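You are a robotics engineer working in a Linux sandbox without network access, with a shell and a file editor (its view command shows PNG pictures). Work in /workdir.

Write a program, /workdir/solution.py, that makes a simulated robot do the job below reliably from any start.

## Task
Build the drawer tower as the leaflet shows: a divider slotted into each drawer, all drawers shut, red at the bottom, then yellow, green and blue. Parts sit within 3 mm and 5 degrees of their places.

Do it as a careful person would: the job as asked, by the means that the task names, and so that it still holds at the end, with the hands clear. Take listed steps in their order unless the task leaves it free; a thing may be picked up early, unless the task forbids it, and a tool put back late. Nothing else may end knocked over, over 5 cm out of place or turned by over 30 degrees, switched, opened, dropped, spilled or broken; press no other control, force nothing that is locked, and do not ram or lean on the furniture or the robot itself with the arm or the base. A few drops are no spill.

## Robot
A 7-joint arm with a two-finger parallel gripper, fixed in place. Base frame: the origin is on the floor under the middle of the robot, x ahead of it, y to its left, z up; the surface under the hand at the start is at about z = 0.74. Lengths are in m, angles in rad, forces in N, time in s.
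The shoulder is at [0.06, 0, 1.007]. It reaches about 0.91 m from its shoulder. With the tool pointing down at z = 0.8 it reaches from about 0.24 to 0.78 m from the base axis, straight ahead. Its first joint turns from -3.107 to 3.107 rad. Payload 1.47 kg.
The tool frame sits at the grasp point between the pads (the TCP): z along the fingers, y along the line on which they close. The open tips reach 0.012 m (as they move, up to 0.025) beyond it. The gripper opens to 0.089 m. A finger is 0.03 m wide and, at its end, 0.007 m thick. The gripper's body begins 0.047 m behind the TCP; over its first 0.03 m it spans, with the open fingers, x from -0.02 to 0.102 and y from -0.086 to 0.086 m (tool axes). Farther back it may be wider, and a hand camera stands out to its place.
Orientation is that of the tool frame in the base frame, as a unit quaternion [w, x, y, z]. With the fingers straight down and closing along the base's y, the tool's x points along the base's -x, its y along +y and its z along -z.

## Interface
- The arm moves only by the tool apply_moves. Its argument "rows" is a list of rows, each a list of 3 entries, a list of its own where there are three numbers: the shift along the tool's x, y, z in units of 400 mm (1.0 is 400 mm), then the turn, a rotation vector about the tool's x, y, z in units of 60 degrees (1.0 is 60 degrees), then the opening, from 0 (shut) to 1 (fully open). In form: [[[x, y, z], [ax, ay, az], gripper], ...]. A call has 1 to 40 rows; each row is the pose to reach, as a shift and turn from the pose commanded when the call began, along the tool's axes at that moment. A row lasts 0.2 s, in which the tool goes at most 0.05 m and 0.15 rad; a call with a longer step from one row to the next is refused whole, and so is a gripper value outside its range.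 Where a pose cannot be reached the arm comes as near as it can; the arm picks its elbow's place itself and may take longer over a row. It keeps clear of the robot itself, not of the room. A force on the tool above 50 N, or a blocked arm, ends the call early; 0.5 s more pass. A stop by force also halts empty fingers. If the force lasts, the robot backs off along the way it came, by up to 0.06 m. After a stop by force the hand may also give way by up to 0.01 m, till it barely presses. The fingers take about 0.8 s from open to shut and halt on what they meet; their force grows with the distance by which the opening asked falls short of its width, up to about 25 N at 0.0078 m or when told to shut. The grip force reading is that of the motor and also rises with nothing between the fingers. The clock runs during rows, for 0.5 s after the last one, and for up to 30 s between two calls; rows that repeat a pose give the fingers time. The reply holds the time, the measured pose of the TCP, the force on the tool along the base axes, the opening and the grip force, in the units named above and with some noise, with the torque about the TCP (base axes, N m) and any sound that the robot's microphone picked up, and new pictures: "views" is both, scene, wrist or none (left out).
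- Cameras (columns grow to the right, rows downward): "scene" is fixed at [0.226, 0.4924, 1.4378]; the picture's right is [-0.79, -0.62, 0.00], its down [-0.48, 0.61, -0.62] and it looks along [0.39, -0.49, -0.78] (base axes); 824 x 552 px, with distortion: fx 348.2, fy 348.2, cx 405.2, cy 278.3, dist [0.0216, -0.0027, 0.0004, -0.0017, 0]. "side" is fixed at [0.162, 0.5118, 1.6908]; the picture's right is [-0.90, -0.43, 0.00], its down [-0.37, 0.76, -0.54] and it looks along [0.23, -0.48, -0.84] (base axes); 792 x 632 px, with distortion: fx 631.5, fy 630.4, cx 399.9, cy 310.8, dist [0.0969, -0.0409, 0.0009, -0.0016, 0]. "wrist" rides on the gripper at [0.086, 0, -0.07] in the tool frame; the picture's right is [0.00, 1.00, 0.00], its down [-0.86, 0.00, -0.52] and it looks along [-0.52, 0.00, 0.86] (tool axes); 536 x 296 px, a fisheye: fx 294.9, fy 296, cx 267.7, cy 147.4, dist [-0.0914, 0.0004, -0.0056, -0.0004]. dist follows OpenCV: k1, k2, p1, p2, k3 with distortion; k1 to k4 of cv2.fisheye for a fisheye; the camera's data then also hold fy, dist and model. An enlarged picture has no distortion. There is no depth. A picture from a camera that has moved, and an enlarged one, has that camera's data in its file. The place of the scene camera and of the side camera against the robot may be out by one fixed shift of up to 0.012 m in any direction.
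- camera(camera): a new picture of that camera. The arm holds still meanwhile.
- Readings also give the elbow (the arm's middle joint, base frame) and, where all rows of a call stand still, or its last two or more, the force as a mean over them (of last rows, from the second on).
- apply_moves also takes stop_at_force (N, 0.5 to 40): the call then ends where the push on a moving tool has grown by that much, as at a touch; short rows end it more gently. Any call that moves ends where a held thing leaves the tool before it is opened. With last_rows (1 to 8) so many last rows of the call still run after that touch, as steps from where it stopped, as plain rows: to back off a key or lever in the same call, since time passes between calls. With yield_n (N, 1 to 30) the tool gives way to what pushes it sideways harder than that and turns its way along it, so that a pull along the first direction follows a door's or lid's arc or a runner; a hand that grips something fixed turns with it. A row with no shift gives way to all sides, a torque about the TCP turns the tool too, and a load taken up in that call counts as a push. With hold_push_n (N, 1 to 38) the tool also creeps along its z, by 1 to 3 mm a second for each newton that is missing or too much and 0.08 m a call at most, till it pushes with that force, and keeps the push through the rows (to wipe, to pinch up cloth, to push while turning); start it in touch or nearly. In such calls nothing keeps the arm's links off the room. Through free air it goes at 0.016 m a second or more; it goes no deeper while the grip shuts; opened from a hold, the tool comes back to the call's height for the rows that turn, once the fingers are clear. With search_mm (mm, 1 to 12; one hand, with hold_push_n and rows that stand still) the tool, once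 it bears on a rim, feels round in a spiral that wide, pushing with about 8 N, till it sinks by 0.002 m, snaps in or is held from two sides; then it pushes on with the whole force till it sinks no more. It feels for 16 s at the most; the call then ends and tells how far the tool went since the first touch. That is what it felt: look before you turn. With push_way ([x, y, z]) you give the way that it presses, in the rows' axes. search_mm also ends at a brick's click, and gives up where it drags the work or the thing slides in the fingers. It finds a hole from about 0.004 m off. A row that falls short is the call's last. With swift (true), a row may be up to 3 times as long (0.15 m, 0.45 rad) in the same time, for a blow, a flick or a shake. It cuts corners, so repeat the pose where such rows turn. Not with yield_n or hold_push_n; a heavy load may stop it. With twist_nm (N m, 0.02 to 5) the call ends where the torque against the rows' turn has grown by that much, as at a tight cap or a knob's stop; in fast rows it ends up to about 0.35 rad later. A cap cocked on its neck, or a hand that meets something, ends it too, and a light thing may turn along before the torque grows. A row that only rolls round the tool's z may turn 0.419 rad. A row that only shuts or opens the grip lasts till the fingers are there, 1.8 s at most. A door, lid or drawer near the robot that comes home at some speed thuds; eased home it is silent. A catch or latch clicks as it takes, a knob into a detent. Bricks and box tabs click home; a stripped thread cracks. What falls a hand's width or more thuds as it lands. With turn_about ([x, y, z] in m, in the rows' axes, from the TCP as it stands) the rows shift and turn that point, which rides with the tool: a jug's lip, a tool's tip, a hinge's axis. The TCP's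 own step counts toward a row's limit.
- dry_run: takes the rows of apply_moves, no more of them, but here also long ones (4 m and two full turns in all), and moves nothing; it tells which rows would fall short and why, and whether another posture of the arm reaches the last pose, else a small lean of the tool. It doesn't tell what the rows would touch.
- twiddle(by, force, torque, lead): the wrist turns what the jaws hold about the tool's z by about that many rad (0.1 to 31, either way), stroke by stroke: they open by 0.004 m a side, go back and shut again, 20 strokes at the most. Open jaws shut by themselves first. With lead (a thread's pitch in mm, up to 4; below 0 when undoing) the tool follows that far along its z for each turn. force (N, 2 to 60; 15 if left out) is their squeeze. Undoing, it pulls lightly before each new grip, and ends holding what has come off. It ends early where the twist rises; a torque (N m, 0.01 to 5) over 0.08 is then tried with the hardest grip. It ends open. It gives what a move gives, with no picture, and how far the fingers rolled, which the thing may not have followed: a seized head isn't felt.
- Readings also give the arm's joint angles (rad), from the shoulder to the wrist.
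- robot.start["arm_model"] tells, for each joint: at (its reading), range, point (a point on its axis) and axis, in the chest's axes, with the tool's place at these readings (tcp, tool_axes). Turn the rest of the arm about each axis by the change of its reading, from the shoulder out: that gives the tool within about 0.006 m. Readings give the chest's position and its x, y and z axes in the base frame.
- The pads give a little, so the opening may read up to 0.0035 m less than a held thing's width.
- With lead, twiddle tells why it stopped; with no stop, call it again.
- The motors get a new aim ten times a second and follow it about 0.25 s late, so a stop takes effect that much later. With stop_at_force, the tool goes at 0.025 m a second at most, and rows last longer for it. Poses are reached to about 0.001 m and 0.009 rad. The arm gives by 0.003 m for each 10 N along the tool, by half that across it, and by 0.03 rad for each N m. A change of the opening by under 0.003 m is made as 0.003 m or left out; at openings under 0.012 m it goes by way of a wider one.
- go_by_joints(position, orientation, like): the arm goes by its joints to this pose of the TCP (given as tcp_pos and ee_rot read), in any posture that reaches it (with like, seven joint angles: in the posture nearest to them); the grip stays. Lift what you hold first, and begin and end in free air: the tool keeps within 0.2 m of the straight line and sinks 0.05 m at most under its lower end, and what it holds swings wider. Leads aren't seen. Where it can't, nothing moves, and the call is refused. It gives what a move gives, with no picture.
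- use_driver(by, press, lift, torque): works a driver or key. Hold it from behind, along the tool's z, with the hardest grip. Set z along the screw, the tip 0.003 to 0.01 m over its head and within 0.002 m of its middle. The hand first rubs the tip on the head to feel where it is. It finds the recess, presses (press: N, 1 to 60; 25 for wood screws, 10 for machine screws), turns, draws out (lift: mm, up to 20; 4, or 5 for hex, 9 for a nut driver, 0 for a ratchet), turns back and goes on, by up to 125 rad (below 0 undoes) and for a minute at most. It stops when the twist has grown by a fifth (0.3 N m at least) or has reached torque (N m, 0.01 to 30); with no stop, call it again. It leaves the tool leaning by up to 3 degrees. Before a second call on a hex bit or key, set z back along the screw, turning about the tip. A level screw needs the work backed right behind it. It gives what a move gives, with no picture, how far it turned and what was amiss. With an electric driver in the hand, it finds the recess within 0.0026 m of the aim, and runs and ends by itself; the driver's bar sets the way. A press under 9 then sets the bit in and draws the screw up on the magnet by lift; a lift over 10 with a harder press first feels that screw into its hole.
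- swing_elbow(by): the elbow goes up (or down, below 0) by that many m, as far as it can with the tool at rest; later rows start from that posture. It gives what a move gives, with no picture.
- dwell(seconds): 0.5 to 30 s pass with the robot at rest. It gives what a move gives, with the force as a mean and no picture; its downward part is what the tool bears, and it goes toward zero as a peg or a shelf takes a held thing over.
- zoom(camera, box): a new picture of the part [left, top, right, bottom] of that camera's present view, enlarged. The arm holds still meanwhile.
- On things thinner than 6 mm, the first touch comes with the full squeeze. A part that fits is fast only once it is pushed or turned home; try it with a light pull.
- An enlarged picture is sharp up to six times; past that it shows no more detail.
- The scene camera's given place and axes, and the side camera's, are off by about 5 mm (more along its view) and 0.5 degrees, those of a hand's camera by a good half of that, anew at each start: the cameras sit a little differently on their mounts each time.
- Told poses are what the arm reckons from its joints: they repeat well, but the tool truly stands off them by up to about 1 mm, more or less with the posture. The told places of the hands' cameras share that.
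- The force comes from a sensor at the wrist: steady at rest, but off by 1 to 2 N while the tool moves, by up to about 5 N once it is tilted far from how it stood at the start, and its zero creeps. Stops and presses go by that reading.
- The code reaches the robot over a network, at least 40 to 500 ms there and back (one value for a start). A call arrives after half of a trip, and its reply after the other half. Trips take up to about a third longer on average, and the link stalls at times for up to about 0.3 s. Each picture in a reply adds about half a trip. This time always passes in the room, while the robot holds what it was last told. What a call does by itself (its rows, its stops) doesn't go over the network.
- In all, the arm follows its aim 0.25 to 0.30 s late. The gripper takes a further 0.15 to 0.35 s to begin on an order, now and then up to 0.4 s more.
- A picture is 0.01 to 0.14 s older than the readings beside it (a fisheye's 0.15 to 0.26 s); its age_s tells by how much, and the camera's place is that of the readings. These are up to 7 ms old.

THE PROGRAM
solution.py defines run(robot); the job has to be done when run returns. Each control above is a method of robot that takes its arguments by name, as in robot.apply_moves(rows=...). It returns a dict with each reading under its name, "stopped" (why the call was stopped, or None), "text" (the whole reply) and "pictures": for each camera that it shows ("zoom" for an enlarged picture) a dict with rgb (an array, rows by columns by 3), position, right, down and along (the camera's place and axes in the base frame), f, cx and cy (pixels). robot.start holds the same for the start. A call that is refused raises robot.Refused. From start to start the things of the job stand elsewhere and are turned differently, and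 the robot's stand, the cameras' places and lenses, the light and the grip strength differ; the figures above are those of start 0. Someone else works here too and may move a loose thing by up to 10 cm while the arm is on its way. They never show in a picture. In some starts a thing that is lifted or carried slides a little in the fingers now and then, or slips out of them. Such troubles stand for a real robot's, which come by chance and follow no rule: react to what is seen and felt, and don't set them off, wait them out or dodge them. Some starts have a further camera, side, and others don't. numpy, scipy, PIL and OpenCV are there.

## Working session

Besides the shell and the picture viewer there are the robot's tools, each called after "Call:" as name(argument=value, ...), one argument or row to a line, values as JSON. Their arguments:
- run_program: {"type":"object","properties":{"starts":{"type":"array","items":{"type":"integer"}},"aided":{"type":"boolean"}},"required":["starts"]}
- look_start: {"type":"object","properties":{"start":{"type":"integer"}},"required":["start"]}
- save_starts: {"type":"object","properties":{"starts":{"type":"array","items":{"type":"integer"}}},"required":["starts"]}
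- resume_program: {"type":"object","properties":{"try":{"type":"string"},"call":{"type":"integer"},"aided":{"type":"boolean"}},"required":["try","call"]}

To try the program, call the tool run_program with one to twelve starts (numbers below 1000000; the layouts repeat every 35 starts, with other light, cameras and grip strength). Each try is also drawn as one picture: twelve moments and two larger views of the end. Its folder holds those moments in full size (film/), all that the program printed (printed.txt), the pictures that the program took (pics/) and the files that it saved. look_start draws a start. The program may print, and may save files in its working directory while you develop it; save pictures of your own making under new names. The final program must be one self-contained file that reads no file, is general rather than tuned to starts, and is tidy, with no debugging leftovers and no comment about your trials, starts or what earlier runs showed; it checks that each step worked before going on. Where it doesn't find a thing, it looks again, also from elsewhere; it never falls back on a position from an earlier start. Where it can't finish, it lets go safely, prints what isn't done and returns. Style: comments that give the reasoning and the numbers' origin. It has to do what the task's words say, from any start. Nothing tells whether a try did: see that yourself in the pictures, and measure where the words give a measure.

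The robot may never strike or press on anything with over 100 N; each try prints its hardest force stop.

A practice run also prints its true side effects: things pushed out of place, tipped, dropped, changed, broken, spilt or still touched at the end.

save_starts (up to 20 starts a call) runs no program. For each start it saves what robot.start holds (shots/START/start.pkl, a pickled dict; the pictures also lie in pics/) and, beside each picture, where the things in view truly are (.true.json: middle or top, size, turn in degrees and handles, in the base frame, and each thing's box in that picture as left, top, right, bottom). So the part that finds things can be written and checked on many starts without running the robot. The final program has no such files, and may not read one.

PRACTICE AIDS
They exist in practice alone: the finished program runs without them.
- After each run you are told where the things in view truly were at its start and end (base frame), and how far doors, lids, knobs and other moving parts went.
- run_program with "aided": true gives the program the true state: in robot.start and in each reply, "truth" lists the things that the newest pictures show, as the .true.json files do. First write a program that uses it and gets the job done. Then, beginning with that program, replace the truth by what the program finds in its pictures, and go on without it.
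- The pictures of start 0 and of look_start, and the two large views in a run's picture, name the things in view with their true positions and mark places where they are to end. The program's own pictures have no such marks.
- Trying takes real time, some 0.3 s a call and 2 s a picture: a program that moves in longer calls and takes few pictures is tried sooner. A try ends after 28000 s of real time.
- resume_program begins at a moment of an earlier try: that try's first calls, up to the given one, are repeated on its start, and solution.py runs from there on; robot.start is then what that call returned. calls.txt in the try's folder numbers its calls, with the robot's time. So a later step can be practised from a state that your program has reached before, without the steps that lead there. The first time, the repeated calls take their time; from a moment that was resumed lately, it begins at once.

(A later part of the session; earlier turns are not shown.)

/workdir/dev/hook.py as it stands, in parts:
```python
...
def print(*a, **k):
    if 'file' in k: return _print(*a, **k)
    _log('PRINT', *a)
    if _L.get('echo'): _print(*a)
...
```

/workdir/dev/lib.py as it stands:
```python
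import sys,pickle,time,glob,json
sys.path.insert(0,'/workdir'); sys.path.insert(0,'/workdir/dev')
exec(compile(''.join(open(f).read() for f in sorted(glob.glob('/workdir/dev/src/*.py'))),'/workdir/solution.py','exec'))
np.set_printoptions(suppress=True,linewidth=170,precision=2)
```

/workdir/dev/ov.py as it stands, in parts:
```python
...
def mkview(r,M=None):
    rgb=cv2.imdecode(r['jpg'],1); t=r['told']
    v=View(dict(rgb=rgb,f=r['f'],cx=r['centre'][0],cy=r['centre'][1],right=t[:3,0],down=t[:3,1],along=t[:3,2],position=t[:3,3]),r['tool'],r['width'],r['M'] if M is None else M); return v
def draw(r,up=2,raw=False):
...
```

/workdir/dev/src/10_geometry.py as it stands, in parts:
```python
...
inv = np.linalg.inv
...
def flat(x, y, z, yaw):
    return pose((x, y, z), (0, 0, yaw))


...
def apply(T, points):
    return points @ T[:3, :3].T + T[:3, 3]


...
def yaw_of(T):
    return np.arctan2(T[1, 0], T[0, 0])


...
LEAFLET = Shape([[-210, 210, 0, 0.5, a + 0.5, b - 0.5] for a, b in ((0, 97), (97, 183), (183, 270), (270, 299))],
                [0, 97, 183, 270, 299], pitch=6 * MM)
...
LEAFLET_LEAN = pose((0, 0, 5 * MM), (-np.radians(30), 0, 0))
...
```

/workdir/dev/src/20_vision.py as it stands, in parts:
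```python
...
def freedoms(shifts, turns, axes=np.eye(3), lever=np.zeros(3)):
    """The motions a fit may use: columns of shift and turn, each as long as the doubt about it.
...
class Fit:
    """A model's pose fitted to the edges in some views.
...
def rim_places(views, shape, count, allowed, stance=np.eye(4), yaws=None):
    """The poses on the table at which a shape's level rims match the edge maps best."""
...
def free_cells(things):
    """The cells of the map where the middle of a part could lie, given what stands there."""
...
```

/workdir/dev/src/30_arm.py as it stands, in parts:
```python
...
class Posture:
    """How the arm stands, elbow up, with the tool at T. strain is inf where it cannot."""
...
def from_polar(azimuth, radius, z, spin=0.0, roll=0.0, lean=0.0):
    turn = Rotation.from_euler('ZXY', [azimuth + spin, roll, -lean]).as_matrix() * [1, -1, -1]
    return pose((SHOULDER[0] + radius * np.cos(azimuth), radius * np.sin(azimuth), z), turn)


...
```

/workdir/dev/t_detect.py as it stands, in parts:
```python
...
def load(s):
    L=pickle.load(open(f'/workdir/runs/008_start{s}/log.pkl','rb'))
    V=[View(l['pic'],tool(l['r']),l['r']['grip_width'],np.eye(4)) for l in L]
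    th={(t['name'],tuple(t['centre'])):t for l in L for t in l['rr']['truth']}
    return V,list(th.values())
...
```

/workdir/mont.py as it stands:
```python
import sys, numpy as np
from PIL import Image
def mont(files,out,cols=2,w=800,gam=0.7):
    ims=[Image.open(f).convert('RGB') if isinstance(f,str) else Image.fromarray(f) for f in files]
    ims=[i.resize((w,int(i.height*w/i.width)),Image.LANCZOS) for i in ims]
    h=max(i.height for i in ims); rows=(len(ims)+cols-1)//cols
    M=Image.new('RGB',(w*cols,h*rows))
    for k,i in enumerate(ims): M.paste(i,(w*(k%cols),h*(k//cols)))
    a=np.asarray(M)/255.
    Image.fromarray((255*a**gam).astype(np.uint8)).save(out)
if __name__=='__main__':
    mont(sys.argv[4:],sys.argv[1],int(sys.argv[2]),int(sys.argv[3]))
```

View /workdir/m1.png

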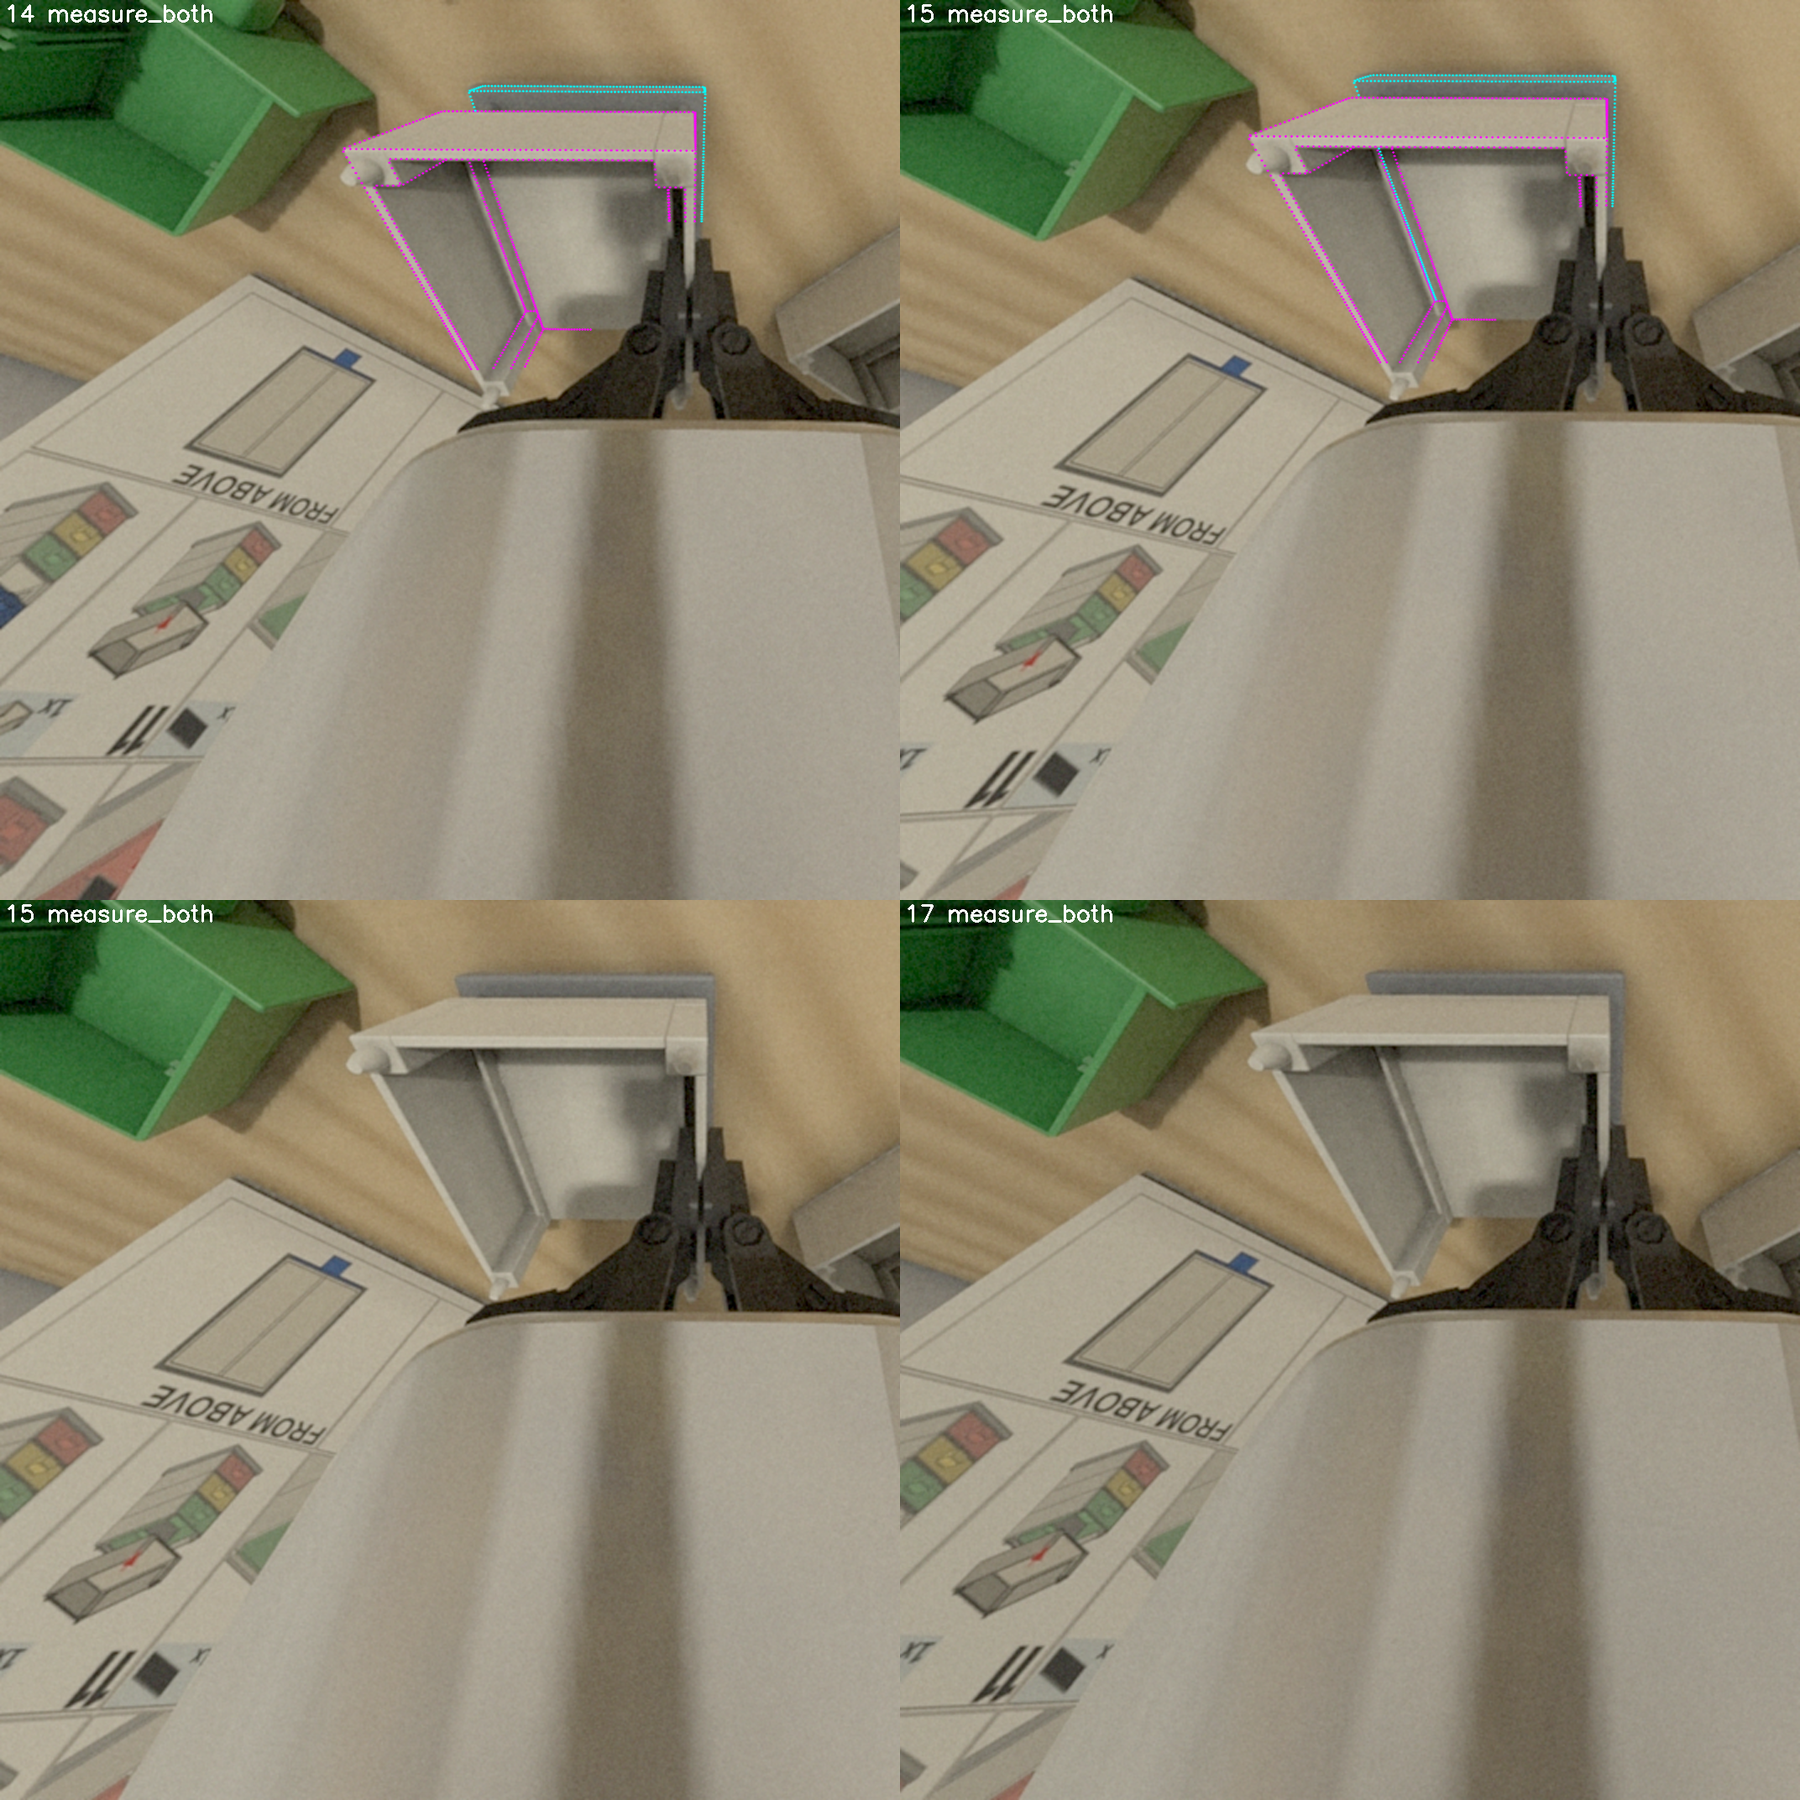

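```bash
cd /workdir && sed -n 17,45p runs/010_start3/log.txt | cut -c1-170; cd dev && OMP_NUM_THREADS=1 python3 ov.py 010_start3 12 13 14 15r
```

```text
> pick frame  ('grip', array([45.6,  0. , 42.5]), np.float64(-0.0)) cpu 24
  t=81 grip/pick n=2 z=0.8603 err [ 0.4 -0.8  0.3  1.8 -0.9 -4.7] F [0.3, 0.1, 0.0] w 0.018 j3 1.41 j6 1.06 j7 -1.63  
  t=88 go/travel n=28 z=0.8344 err [-0.  -0.8 -0.4 -1.2  4.3 -3. ] F [0.0, 0.1, 0.0] w 0.018 j3 0.96 j6 0.76 j7 0.96  
    fit v[12] pick frame m=0.54 seen=0.63 f=483 d [ 0.5 -0.   0.   0.   0.  -1. ]
    fit v[12] pick frame m=0.44 seen=0.64 f=483 d [-0.6  0.   0.   0.   0.  -0.2]
  t=90 go/line n=2 z=0.8227 err [-0.3 -0.4  0.2 -1.6  2.4  0. ] F [0.0, 0.1, 0.2] w 0.018 j3 0.93 j6 0.73 j7 0.99  
  t=94 feel/pick n=11 z=0.7826 err [ 0.4  0.1  0.1 -1.6  2.4  0. ] F [-0.2, 0.2, -0.1] w 0.018 j3 0.84 j6 0.66 j7 1.09  
  t=95 grip/pick n=2 z=0.7827 err [ 0.4 -0.1  0.2 -1.6  2.4  0. ] F [-0.3, -0.1, 0.1] w 0.0027 j3 0.84 j6 0.66 j7 1.09  
  t=98 go/pick n=9 z=0.8504 err [-0.3 -0.3 -0.1 -1.6  2.4  0. ] F [-0.1, 0.2, -0.7] w 0.0027 j3 1.00 j6 0.79 j7 0.92  
    fit v[13] pick frame m=0.61 seen=0.43 f=206 d [ 1.1  0.3 -0.9  2.4 -7.6 -1. ]
> build_in frame  cpu 24
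  t=105 go/travel n=28 z=0.8173 err [ 0.4  0.3  0.   2.2  2.8 -2.8] F [-0.1, 0.2, -0.6] w 0.0027 j3 0.62 j6 0.66 j7 2.57  
    fit v[14] measure_both frame m=0.72 seen=0.45 f=191 d [ -0.2   0.8  -3.4 -21.7  -4.5   5.2]
    fit v[14] build_in plate m=0.62 seen=0.31 f=191 d [ 0.4 -1.9  0.   0.   0.  -2.5]
  t=107 go/line n=2 z=0.8095 err [-0.1 -0.3  0.1 -3.3  2.5 -3.2] F [0.0, 0.2, -0.8] w 0.0027 j3 0.60 j6 0.67 j7 2.63  
  t=109 go/settle n=4 z=0.8087 err [ 0.  -0.4 -0.7 -1.4  3.3 -3.3] F [0.0, -0.1, -0.8] w 0.0027 j3 0.60 j6 0.67 j7 2.63  
  t=111 go/settle n=4 z=0.8094 err [-0.2 -0.2 -0.  -0.4  5.9 -3.3] F [-0.3, 0.3, -0.6] w 0.0027 j3 0.60 j6 0.67 j7 2.63  
  t=112 go/settle n=4 z=0.8088 err [-0.2 -0.3 -0.6  1.8 -4.   0.5] F [0.0, 0.2, -0.9] w 0.0027 j3 0.59 j6 0.66 j7 2.63  
    fit v[15] measure_both frame m=0.74 seen=0.46 f=190 d [-0.3  0.2  0.1 -1.3 -0.6 -1.9]
    fit v[15] build_in plate m=0.69 seen=0.41 f=190 d [-0.9  0.1  0.   0.   0.  -5.2]
  t=114 go/line n=2 z=0.8087 err [ 0.   0.   0.4  3.1 -4.4  3.8] F [-0.1, 0.1, -0.7] w 0.0027 j3 0.59 j6 0.66 j7 2.63  
  t=116 go/settle n=4 z=0.8083 err [ 0.  -0.9 -0.   2.6  1.8 -2.5] F [0.0, 0.0, -0.8] w 0.0027 j3 0.59 j6 0.66 j7 2.63  
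  t=118 feel/build_in n=3 z=0.8045 err [-0.1 -0.9  7.2  2.6  1.8 -2.5] F [-0.9, 0.0, -0.2] w 0.0027 j3 0.58 j6 0.66 j7 2.64 stopped in row 3: the force on the tool change
  t=119 go/line n=2 z=0.8098 err [ 0.1  0.4  0.5  2.6  1.8 -2.5] F [0.0, 0.0, -1.0] w 0.0027 j3 0.59 j6 0.67 j7 2.63  
    fit v[16] measure_both frame m=0.75 seen=0.45 f=189 d [ 0.4 -0.3  0.1 -1.   0.1  0.8]
    fit v[16] build_in plate m=0.62 seen=0.42 f=189 d [-0.8 -0.1  0.   0.   0.   3.7]
  t=121 go/line n=2 z=0.8084 err [-0.3  0.5  0.2  3.2  1.1 -5.4] F [0.0, 0.0, -0.6] w 0.0027 j3 0.59 j6 0.66 j7 2.63  
  t=122 go/settle n=4 z=0.8087 err [-0.4  0.8  0.5 -1.2  1.4  0.9] F [-0.1, 0.1, -0.7] w 0.0027 j3 0.58 j6 0.67 j7 2.63  
  t=124 feel/build_in n=3 z=0.8050 err [-0.2  0.2  7.8 -1.2  1.4  0.9] F [-0.4, 0.1, 0.3] w 0.0027 j3 0.58 j6 0.66 j7 2.64 stopped in row 3: the force on the tool changed
```

View /workdir/m1.png

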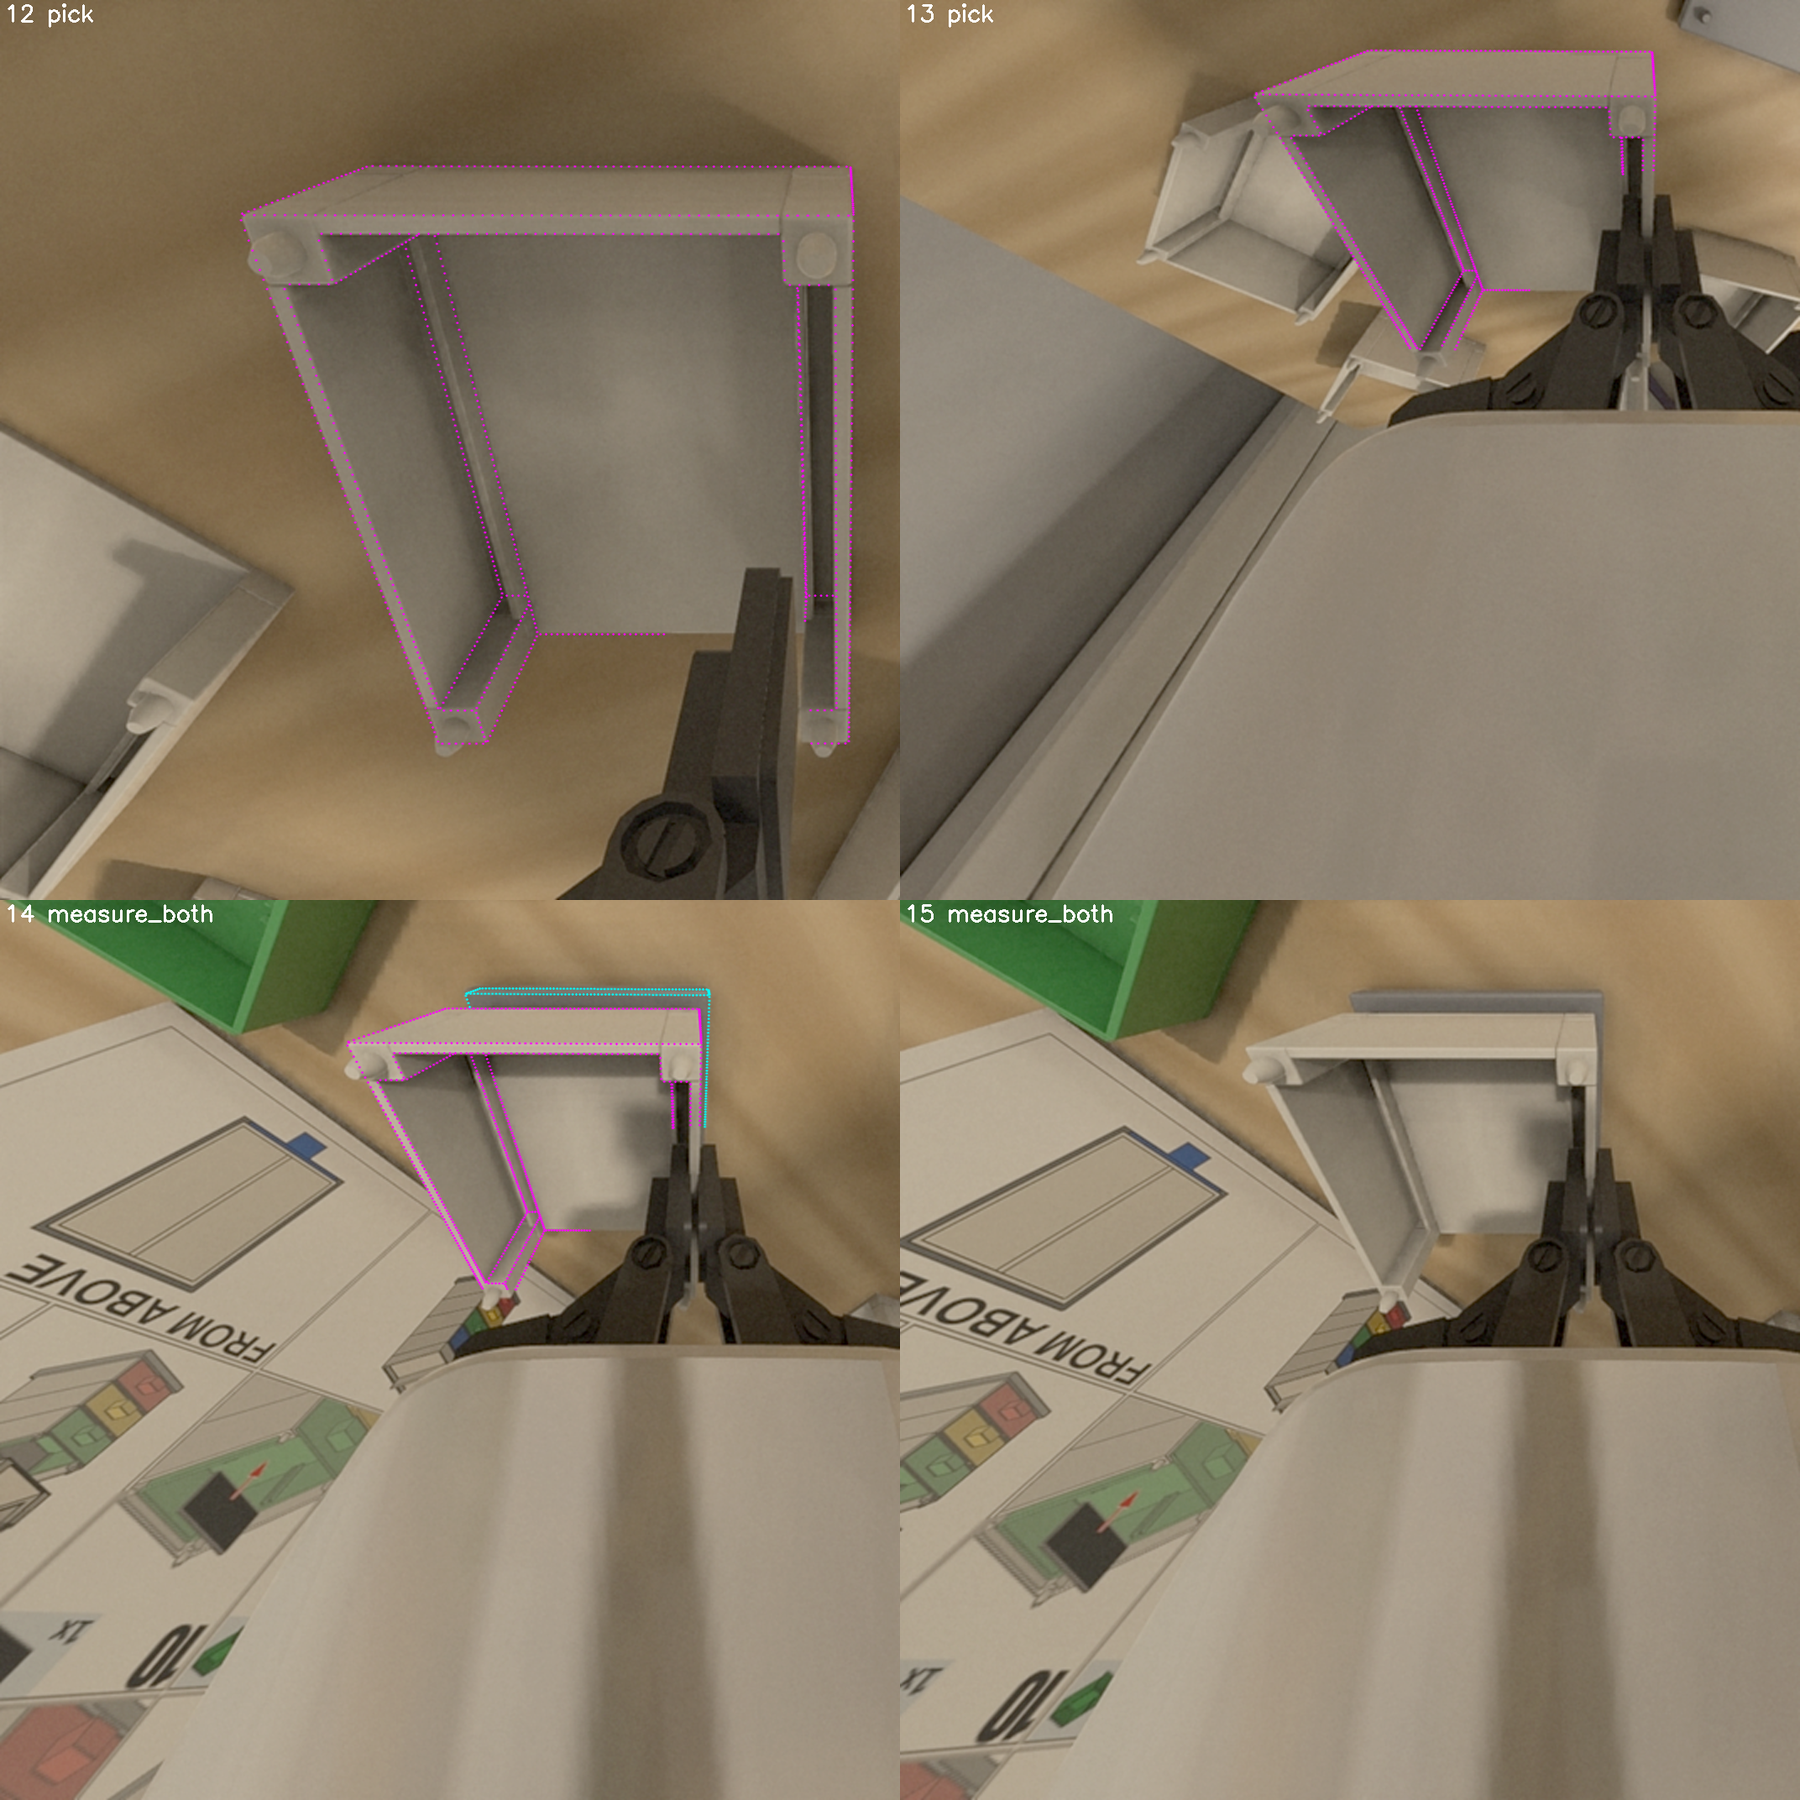

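```bash
cd /workdir && ls runs/010_start3/pics | head -40 | tr '\n' ' '; grep -n zoom runs/010_start3/calls.txt | sed -n '1p;13,16p' | cut -c1-250; cd dev; cat > /tmp/a.py <<'E'
from ov import *
V=pickle.load(open('/workdir/runs/010_start3/views.pkl','rb'))
st=pickle.load(open('/workdir/shots/3/start.pkl','rb')); L=st['pictures']['wrist']; print(L['rgb'].shape,L['f'],L['cx'],L['cy'])
for i in (0,12,13,14):
    r=V[i]; v=mkview(r); C=inv(r['tool'])@r['told']
    print(i,v.rgb.shape,v.f,v.centre,'along',C[:3,2],'right',C[:3,0],'pos',C[:3,3])
E
PYTHONPATH=. python3 /tmp/a.py
```

```text
000_scene.json 000_scene.png 000_side.json 000_side.png 000_wrist.json 000_wrist.png 006_zoom.json 006_zoom.png 008_zoom.json 008_zoom.png 011_zoom.json 011_zoom.png 014_zoom.json 014_zoom.png 016_zoom.json 016_zoom.png 019_zoom.json 019_zoom.png 021_zoom.json 021_zoom.png 024_zoom.json 024_zoom.png 027_zoom.json 027_zoom.png 030_zoom.json 030_zoom.png 033_zoom.json 033_zoom.png 036_zoom.json 036_zoom.png 042_zoom.json 042_zoom.png 048_zoom.json 048_zoom.png 051_zoom.json 051_zoom.png 057_zoom.json 057_zoom.png 063_zoom.json 063_zoom.png 5:5 8.1 s zoom
31:31 88.8 s zoom
36:36 98.4 s zoom
38:38 105.6 s zoom
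43:43 112.7 s zoomTraceback (most recent call last):
  File "/tmp/a.py", line 1, in <module>
    from ov import *
  File "/workdir/dev/ov.py", line 1, in <module>
    from lib import *
  File "/workdir/dev/lib.py", line 3, in <module>
    exec(compile(''.join(open(f).read() for f in sorted(glob.glob('/workdir/dev/src/*.py'))),'/workdir/solution.py','exec'))
    ~~~~^^^^^^^^^^^^^^^^^^^^^^^^^^^^^^^^^^^^^^^^^^^^^^^^^^^^^^^^^^^^^^^^^^^^^^^^^^^^^^^^^^^^^^^^^^^^^^^^^^^^^^^^^^^^^^^^^^^^
  File "/workdir/solution.py", line 11, in <module>
    import cv2
ModuleNotFoundError: No module named 'cv2'
```

```bash
cd /workdir/dev; cp /tmp/a.py a.py; python3 a.py; cat ../runs/010_start3/pics/051_zoom.json
```

```text
(296, 536, 3) 294.9 267.7 147.4
0 (536, 536, 3) 334.8 [267.1 266.5] along [-0.52  0.    0.86] right [ 0.  1. -0.] pos [ 0.09  0.   -0.07]
12 (536, 536, 3) 482.6 [500.8 289.8] along [-0.52  0.    0.86] right [ 0.  1. -0.] pos [ 0.09  0.   -0.07]
13 (536, 536, 3) 205.9 [441.4  94.2] along [-0.52  0.    0.86] right [ 0.  1. -0.] pos [ 0.09  0.   -0.07]
14 (536, 536, 3) 191.3 [410.1 125.5] along [-0.51 -0.    0.86] right [0. 1. 0.] pos [ 0.09  0.   -0.07]
{"position": [0.4419, -0.0101, 0.8868], "right": [-0.7374, 0.6756, -0.004], "down": [0.5762, 0.6321, 0.5181], "along": [0.3525, 0.3797, -0.8553], "f": 191.3, "cx": 410.1, "cy": 125.5, "age_s": 0.169}
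```

```bash
cd /workdir/dev; cat > t_leaf2.py <<'E'
from ov import *
ims=[]
for d in sys.argv[1:]:
    V=pickle.load(open(f'/workdir/runs/{d}/views.pkl','rb')); views=[mkview(r) for r in V[:8]]
    s=d.split('start')[1]; tr=None
    for f in glob.glob(f'/workdir/shots/{s}/pics/*.true.json'):
        dd=json.load(open(f))
        for t in (dd if isinstance(dd,list) else dd['things']):
            if 'leaf' in t['name']: tr=t
    print(d, tr and (tr['centre'],tr['yaw'],tr['size']))
    places = rim_places(views, LEAFLET, 6, free_cells([]), LEAFLET_LEAN, np.radians(np.arange(-135, -45, 2)))
    for T in places:
        f=Fit(LEAFLET, T, views, freedoms([0.04, 0.006, 0], [0, 0, 0.03], flat(0, 0, 0, yaw_of(T))[:3, :3]))
        print('   ',apply(f.T,LEAFLET.middle),round(np.degrees(yaw_of(f.T))),round(f.match,2),round(f.seen,2))
E
OMP_NUM_THREADS=1 python3 t_leaf2.py 010_start5 010_start6 010_start7 010_start9 010_start1 010_start3
```

```text
010_start5 None
    [0.43 0.07 0.87] -91 0.12 2.1
    [0.43 0.01 0.87] -90 0.12 2.1
    [0.43 0.12 0.87] -90 0.11 2.0
    [0.43 0.1  0.87] -90 0.12 2.04
    [0.4  0.4  0.87] -90 0.15 1.21
    [ 0.43 -0.03  0.87] -90 0.12 2.11
010_start6 None
    [0.61 0.22 0.87] -91 0.12 2.01
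    [0.6  0.18 0.87] -91 0.12 2.04
    [0.39 0.38 0.87] -90 0.14 1.3
    [0.6  0.18 0.87] -95 0.11 1.99
    [0.39 0.4  0.87] -90 0.14 1.23
    [0.41 0.14 0.87] -84 0.09 1.99
010_start7 None
    [ 0.34 -0.06  0.87] -90 0.2 2.1
    [ 0.34 -0.05  0.87] -90 0.2 2.11
    [ 0.34 -0.09  0.87] -90 0.19 2.04
    [0.34 0.01 0.87] -90 0.19 2.1
    [0.34 0.07 0.87] -90 0.19 2.1
    [ 0.34 -0.07  0.87] -90 0.19 2.07
010_start9 None
    [0.48 0.18 0.87] -90 0.11 1.79
    [0.64 0.02 0.87] -86 0.12 2.09
    [0.64 0.11 0.87] -86 0.1 2.02
    [0.63 0.24 0.87] -93 0.13 1.8
    [0.63 0.11 0.87] -93 0.12 2.01
    [0.64 0.   0.87] -87 0.12 2.11
010_start1 ([0.766, 0.139, 0.873], -90.0, [0.42, 0.193, 0.265])
    [0.74 0.14 0.87] -90 0.43 1.33
    [0.74 0.14 0.87] -90 0.42 1.33
    [0.74 0.06 0.87] -90 0.32 1.41
    [0.74 0.14 0.87] -90 0.44 1.33
    [ 0.74 -0.    0.87] -90 0.28 1.47
    [0.74 0.2  0.87] -90 0.33 1.27
010_start3 None
    [0.76 0.04 0.87] -103 0.43 1.38
    [0.75 0.04 0.87] -103 0.43 1.38
    [ 0.74 -0.03  0.87] -103 0.35 1.48
    [ 0.74 -0.03  0.87] -103 0.34 1.49
    [0.76 0.04 0.87] -103 0.43 1.38
    [ 0.34 -0.15  0.87] -89 0.14 1.56
```

```bash
cd /workdir/dev; cat > a.py <<'E'
from ov import *
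ims=[]
for d in ('010_start5','010_start6','010_start7','010_start9'):
    V=pickle.load(open(f'/workdir/runs/{d}/views.pkl','rb'))
    ims+=[draw(V[i],1,True) for i in (1,2,3)]
    ims.append(cv2.cvtColor(cv2.imread(f'/workdir/runs/{d}/pics/000_scene.png'),cv2.COLOR_BGR2RGB)[:, 136:688])
mont(ims,'/workdir/m1.png',4,400,1)
E
python3 a.py
```

```text
(no output)
```

View /workdir/m1.png

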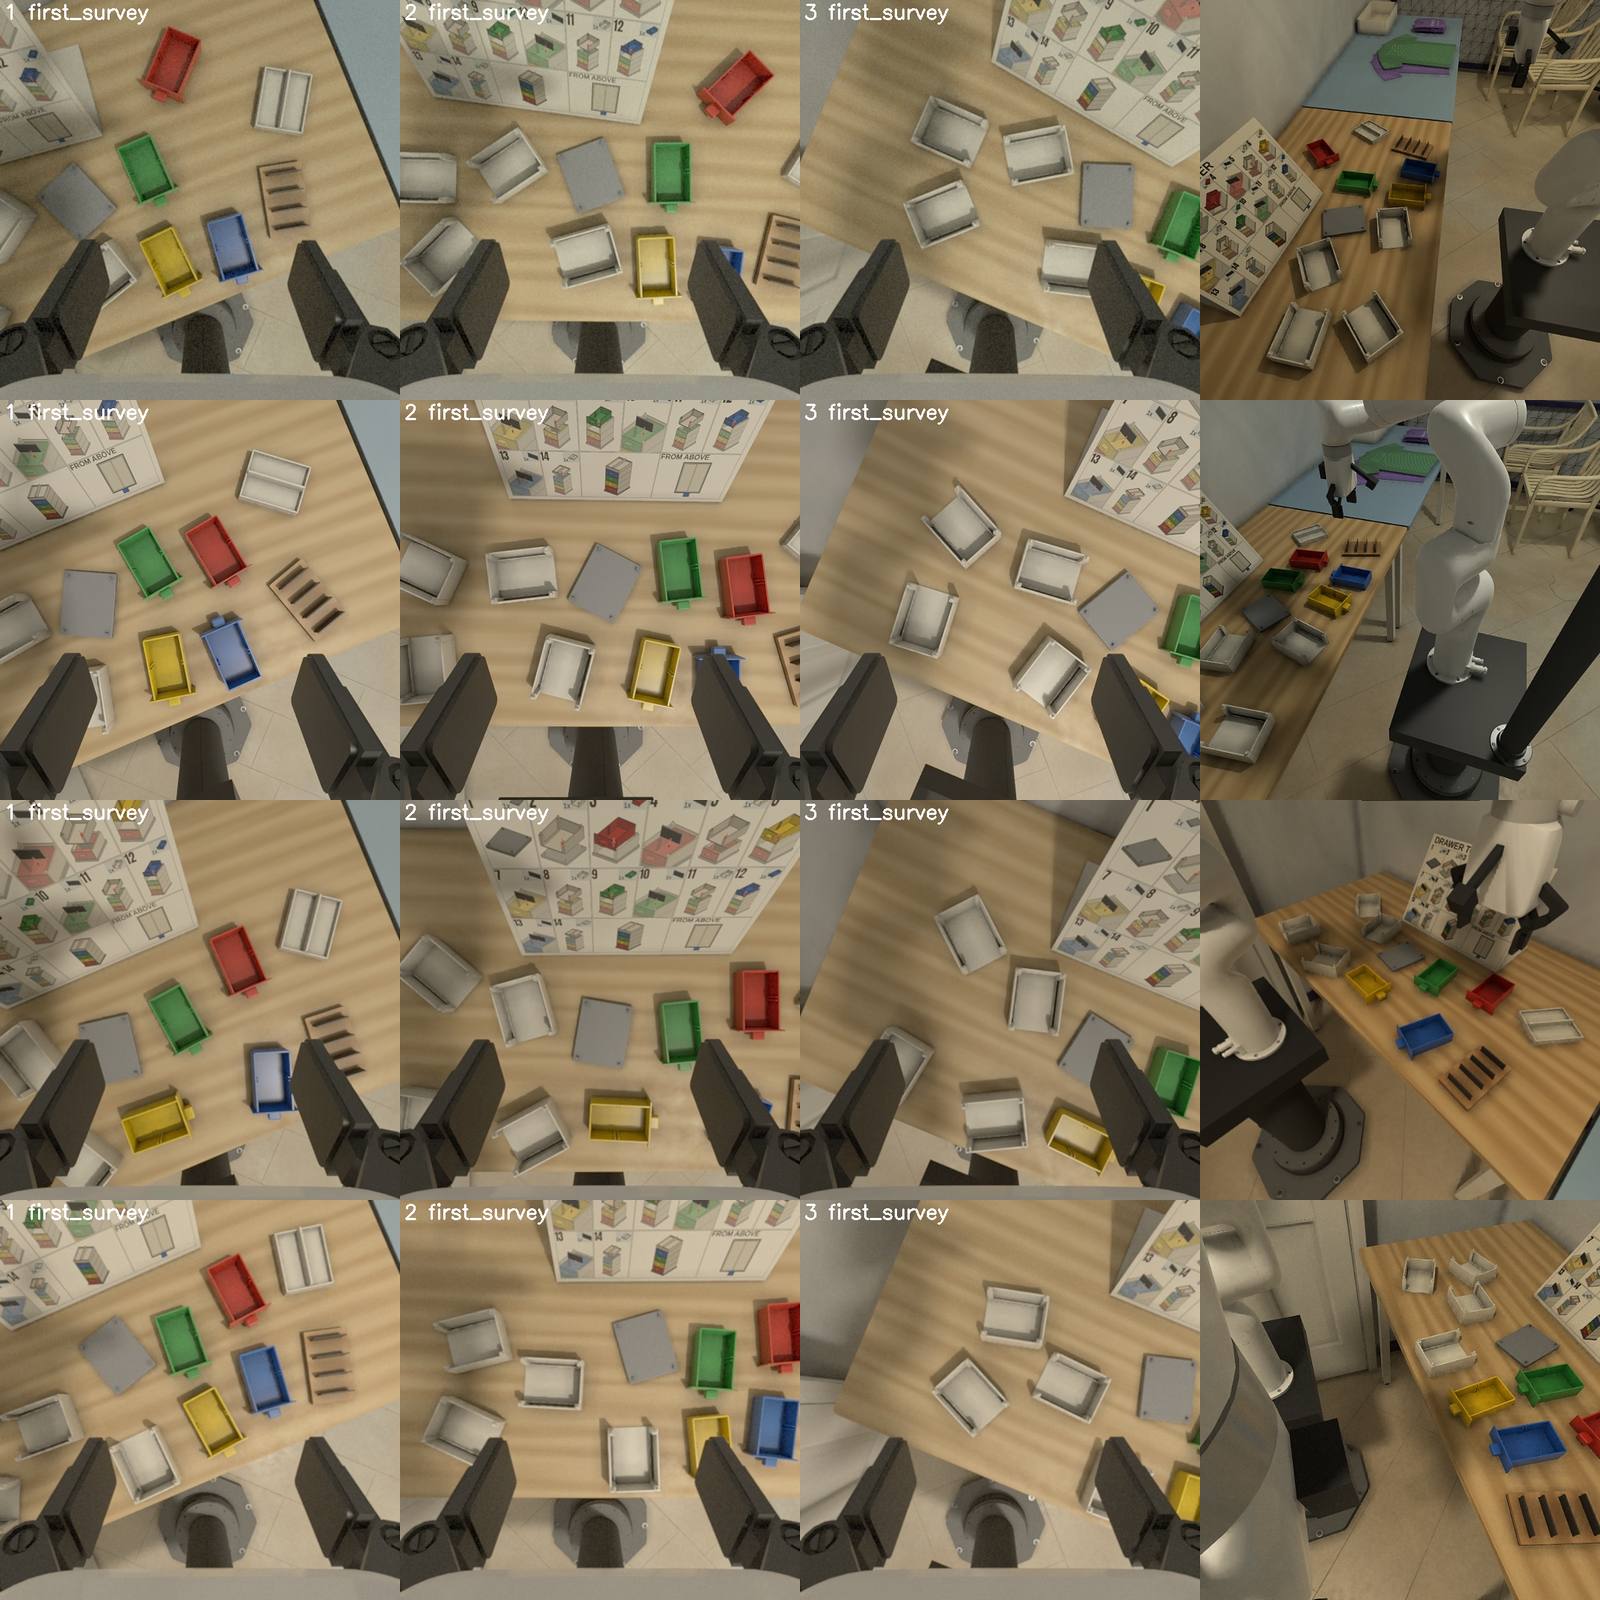

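```bash
cd /workdir/dev; grep PRINT ../runs/009_start0/log.txt; cat > a.py <<'E'
from lib import *
for r,z,l in [(0.5,1.17,1.0),(0.48,1.14,1.0),(0.45,1.14,1.0),(0.45,1.1,1.05),(0.42,1.12,0.9),(0.37,1.06,0.25),(0.37,1.08,0.54),(0.51,1.14,0.54)]:
    T=from_polar(0,r,z,lean=l); p=Posture(T); print(r,z,l,round(p.stretch,3),round(p.bend,2),p.strain,apply(T,np.array([0.086,0,-0.07])))
E
python3 a.py; python3 -c "
import pickle; s=pickle.load(open('/workdir/shots/3/start.pkl','rb')); print({k:v for k,v in s['pictures']['wrist'].items() if k!='rgb'}); print([ (j['range']) for j in s['arm_model']['joints']] if 'joints' in s['arm_model'] else s['arm_model'].keys()); print(s.keys())
for k in range(20):
    s=pickle.load(open(f'/workdir/shots/{k}/start.pkl','rb')); L=s['pictures']['wrist']; print(L['rgb'].shape[:2],L['f'],L.get('model'),end=' | ')"
```

```text
PRINT frame 0.66 [-0.7 -1.1  0.3] [ 3. 11. -2.]
PRINT red drawer 0.61 [-0.3 -0.  -0. ] [ 0.  2. -0.]
PRINT divider 0.91 [ 0.4 -0.1  0.4] [ 0. -0.  1.]
PRINT frame 0.58 [-0.1 -0.8  0.3] [-0. -9. -0.]
PRINT yellow drawer 0.63 [-0.9 -0.3 -0.3] [2. 2. 0.]
PRINT divider 0.87 [-0.4 -0.2  0.9] [11.  1.  1.]
PRINT frame 0.56 [0.6 0.3 0.6] [ -1. -10.   6.]
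PRINT green drawer 0.63 [-0.1 -0.2 -0.4] [-5.  2.  1.]
PRINT divider 0.9 [ 0.3 -0.6  0.5] [-9.  1. -5.]
PRINT frame 0.59 [ 0.3  0.2 -0.1] [-1. -8.  5.]
PRINT blue drawer 0.62 [ 0.2 -0.4 -0.4] [-0.  2. -0.]
PRINT divider 0.89 [-0.1 -1.   0.4] [-11.  -8.   1.]
PRINT cover 0.82 [-1.2 -0.  -0.5] [-2.  4. -1.]
0.5 1.17 1.0 0.342 0.21 0.29187569718950324 [0.55 0.   1.28]
0.48 1.14 1.0 0.307 0.14 inf [0.53 0.   1.25]
0.45 1.14 1.0 0.285 0.18 inf [0.5  0.   1.25]
0.45 1.1 1.05 0.248 0.04 inf [0.49 0.   1.21]
0.42 1.12 0.9 0.274 0.34 0.15850170218244414 [0.48 0.   1.23]
0.37 1.06 0.25 0.361 1.1 0 [0.5  0.   1.15]
0.37 1.08 0.54 0.303 0.82 0 [0.47 0.   1.18]
0.51 1.14 0.54 0.441 0.84 0 [0.61 0.   1.24]
{'position': array([ 0.1715, -0.3137,  1.1055]), 'right': array([ 0.0011,  1.    , -0.0012]), 'down': array([ 8.551e-01, -3.000e-04,  5.185e-01]), 'along': array([ 0.5185, -0.0016, -0.8551]), 'f': 294.9, 'cx': 267.7, 'cy': 147.4, 'fy': 296.0, 'dist': array([-0.0914,  0.0004, -0.0056, -0.0004]), 'model': 'fisheye', 'age_s': 0.188}
dict_keys(['at', 'range', 'point', 'axis', 'slides', 'tcp', 'tool_axes'])
dict_keys(['stopped', 'text', 'clock', 'tcp_pos', 'ee_rot', 'ft_force', 'torque', 'grip_width', 'gripper_force', 'joint angles', 'elbow', 'chest position', 'chest axes', 'pictures', 'arm_model'])
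(296, 536) 294.9 fisheye | (296, 536) 294.9 fisheye | (296, 536) 294.9 fisheye | (296, 536) 294.9 fisheye | (296, 536) 294.9 fisheye | (296, 536) 294.9 fisheye | (296, 536) 294.9 fisheye | (296, 536) 294.9 fisheye | (296, 536) 294.9 fisheye | (296, 536) 294.9 fisheye | (296, 536) 294.9 fisheye | (296, 536) 294.9 fisheye | (296, 536) 294.9 fisheye | (296, 536) 294.9 fisheye | (296, 536) 294.9 fisheye | (296, 536) 294.9 fisheye | (296, 536) 294.9 fisheye | (296, 536) 294.9 fisheye | (296, 536) 294.9 fisheye | (296, 536) 294.9 fisheye | 
```

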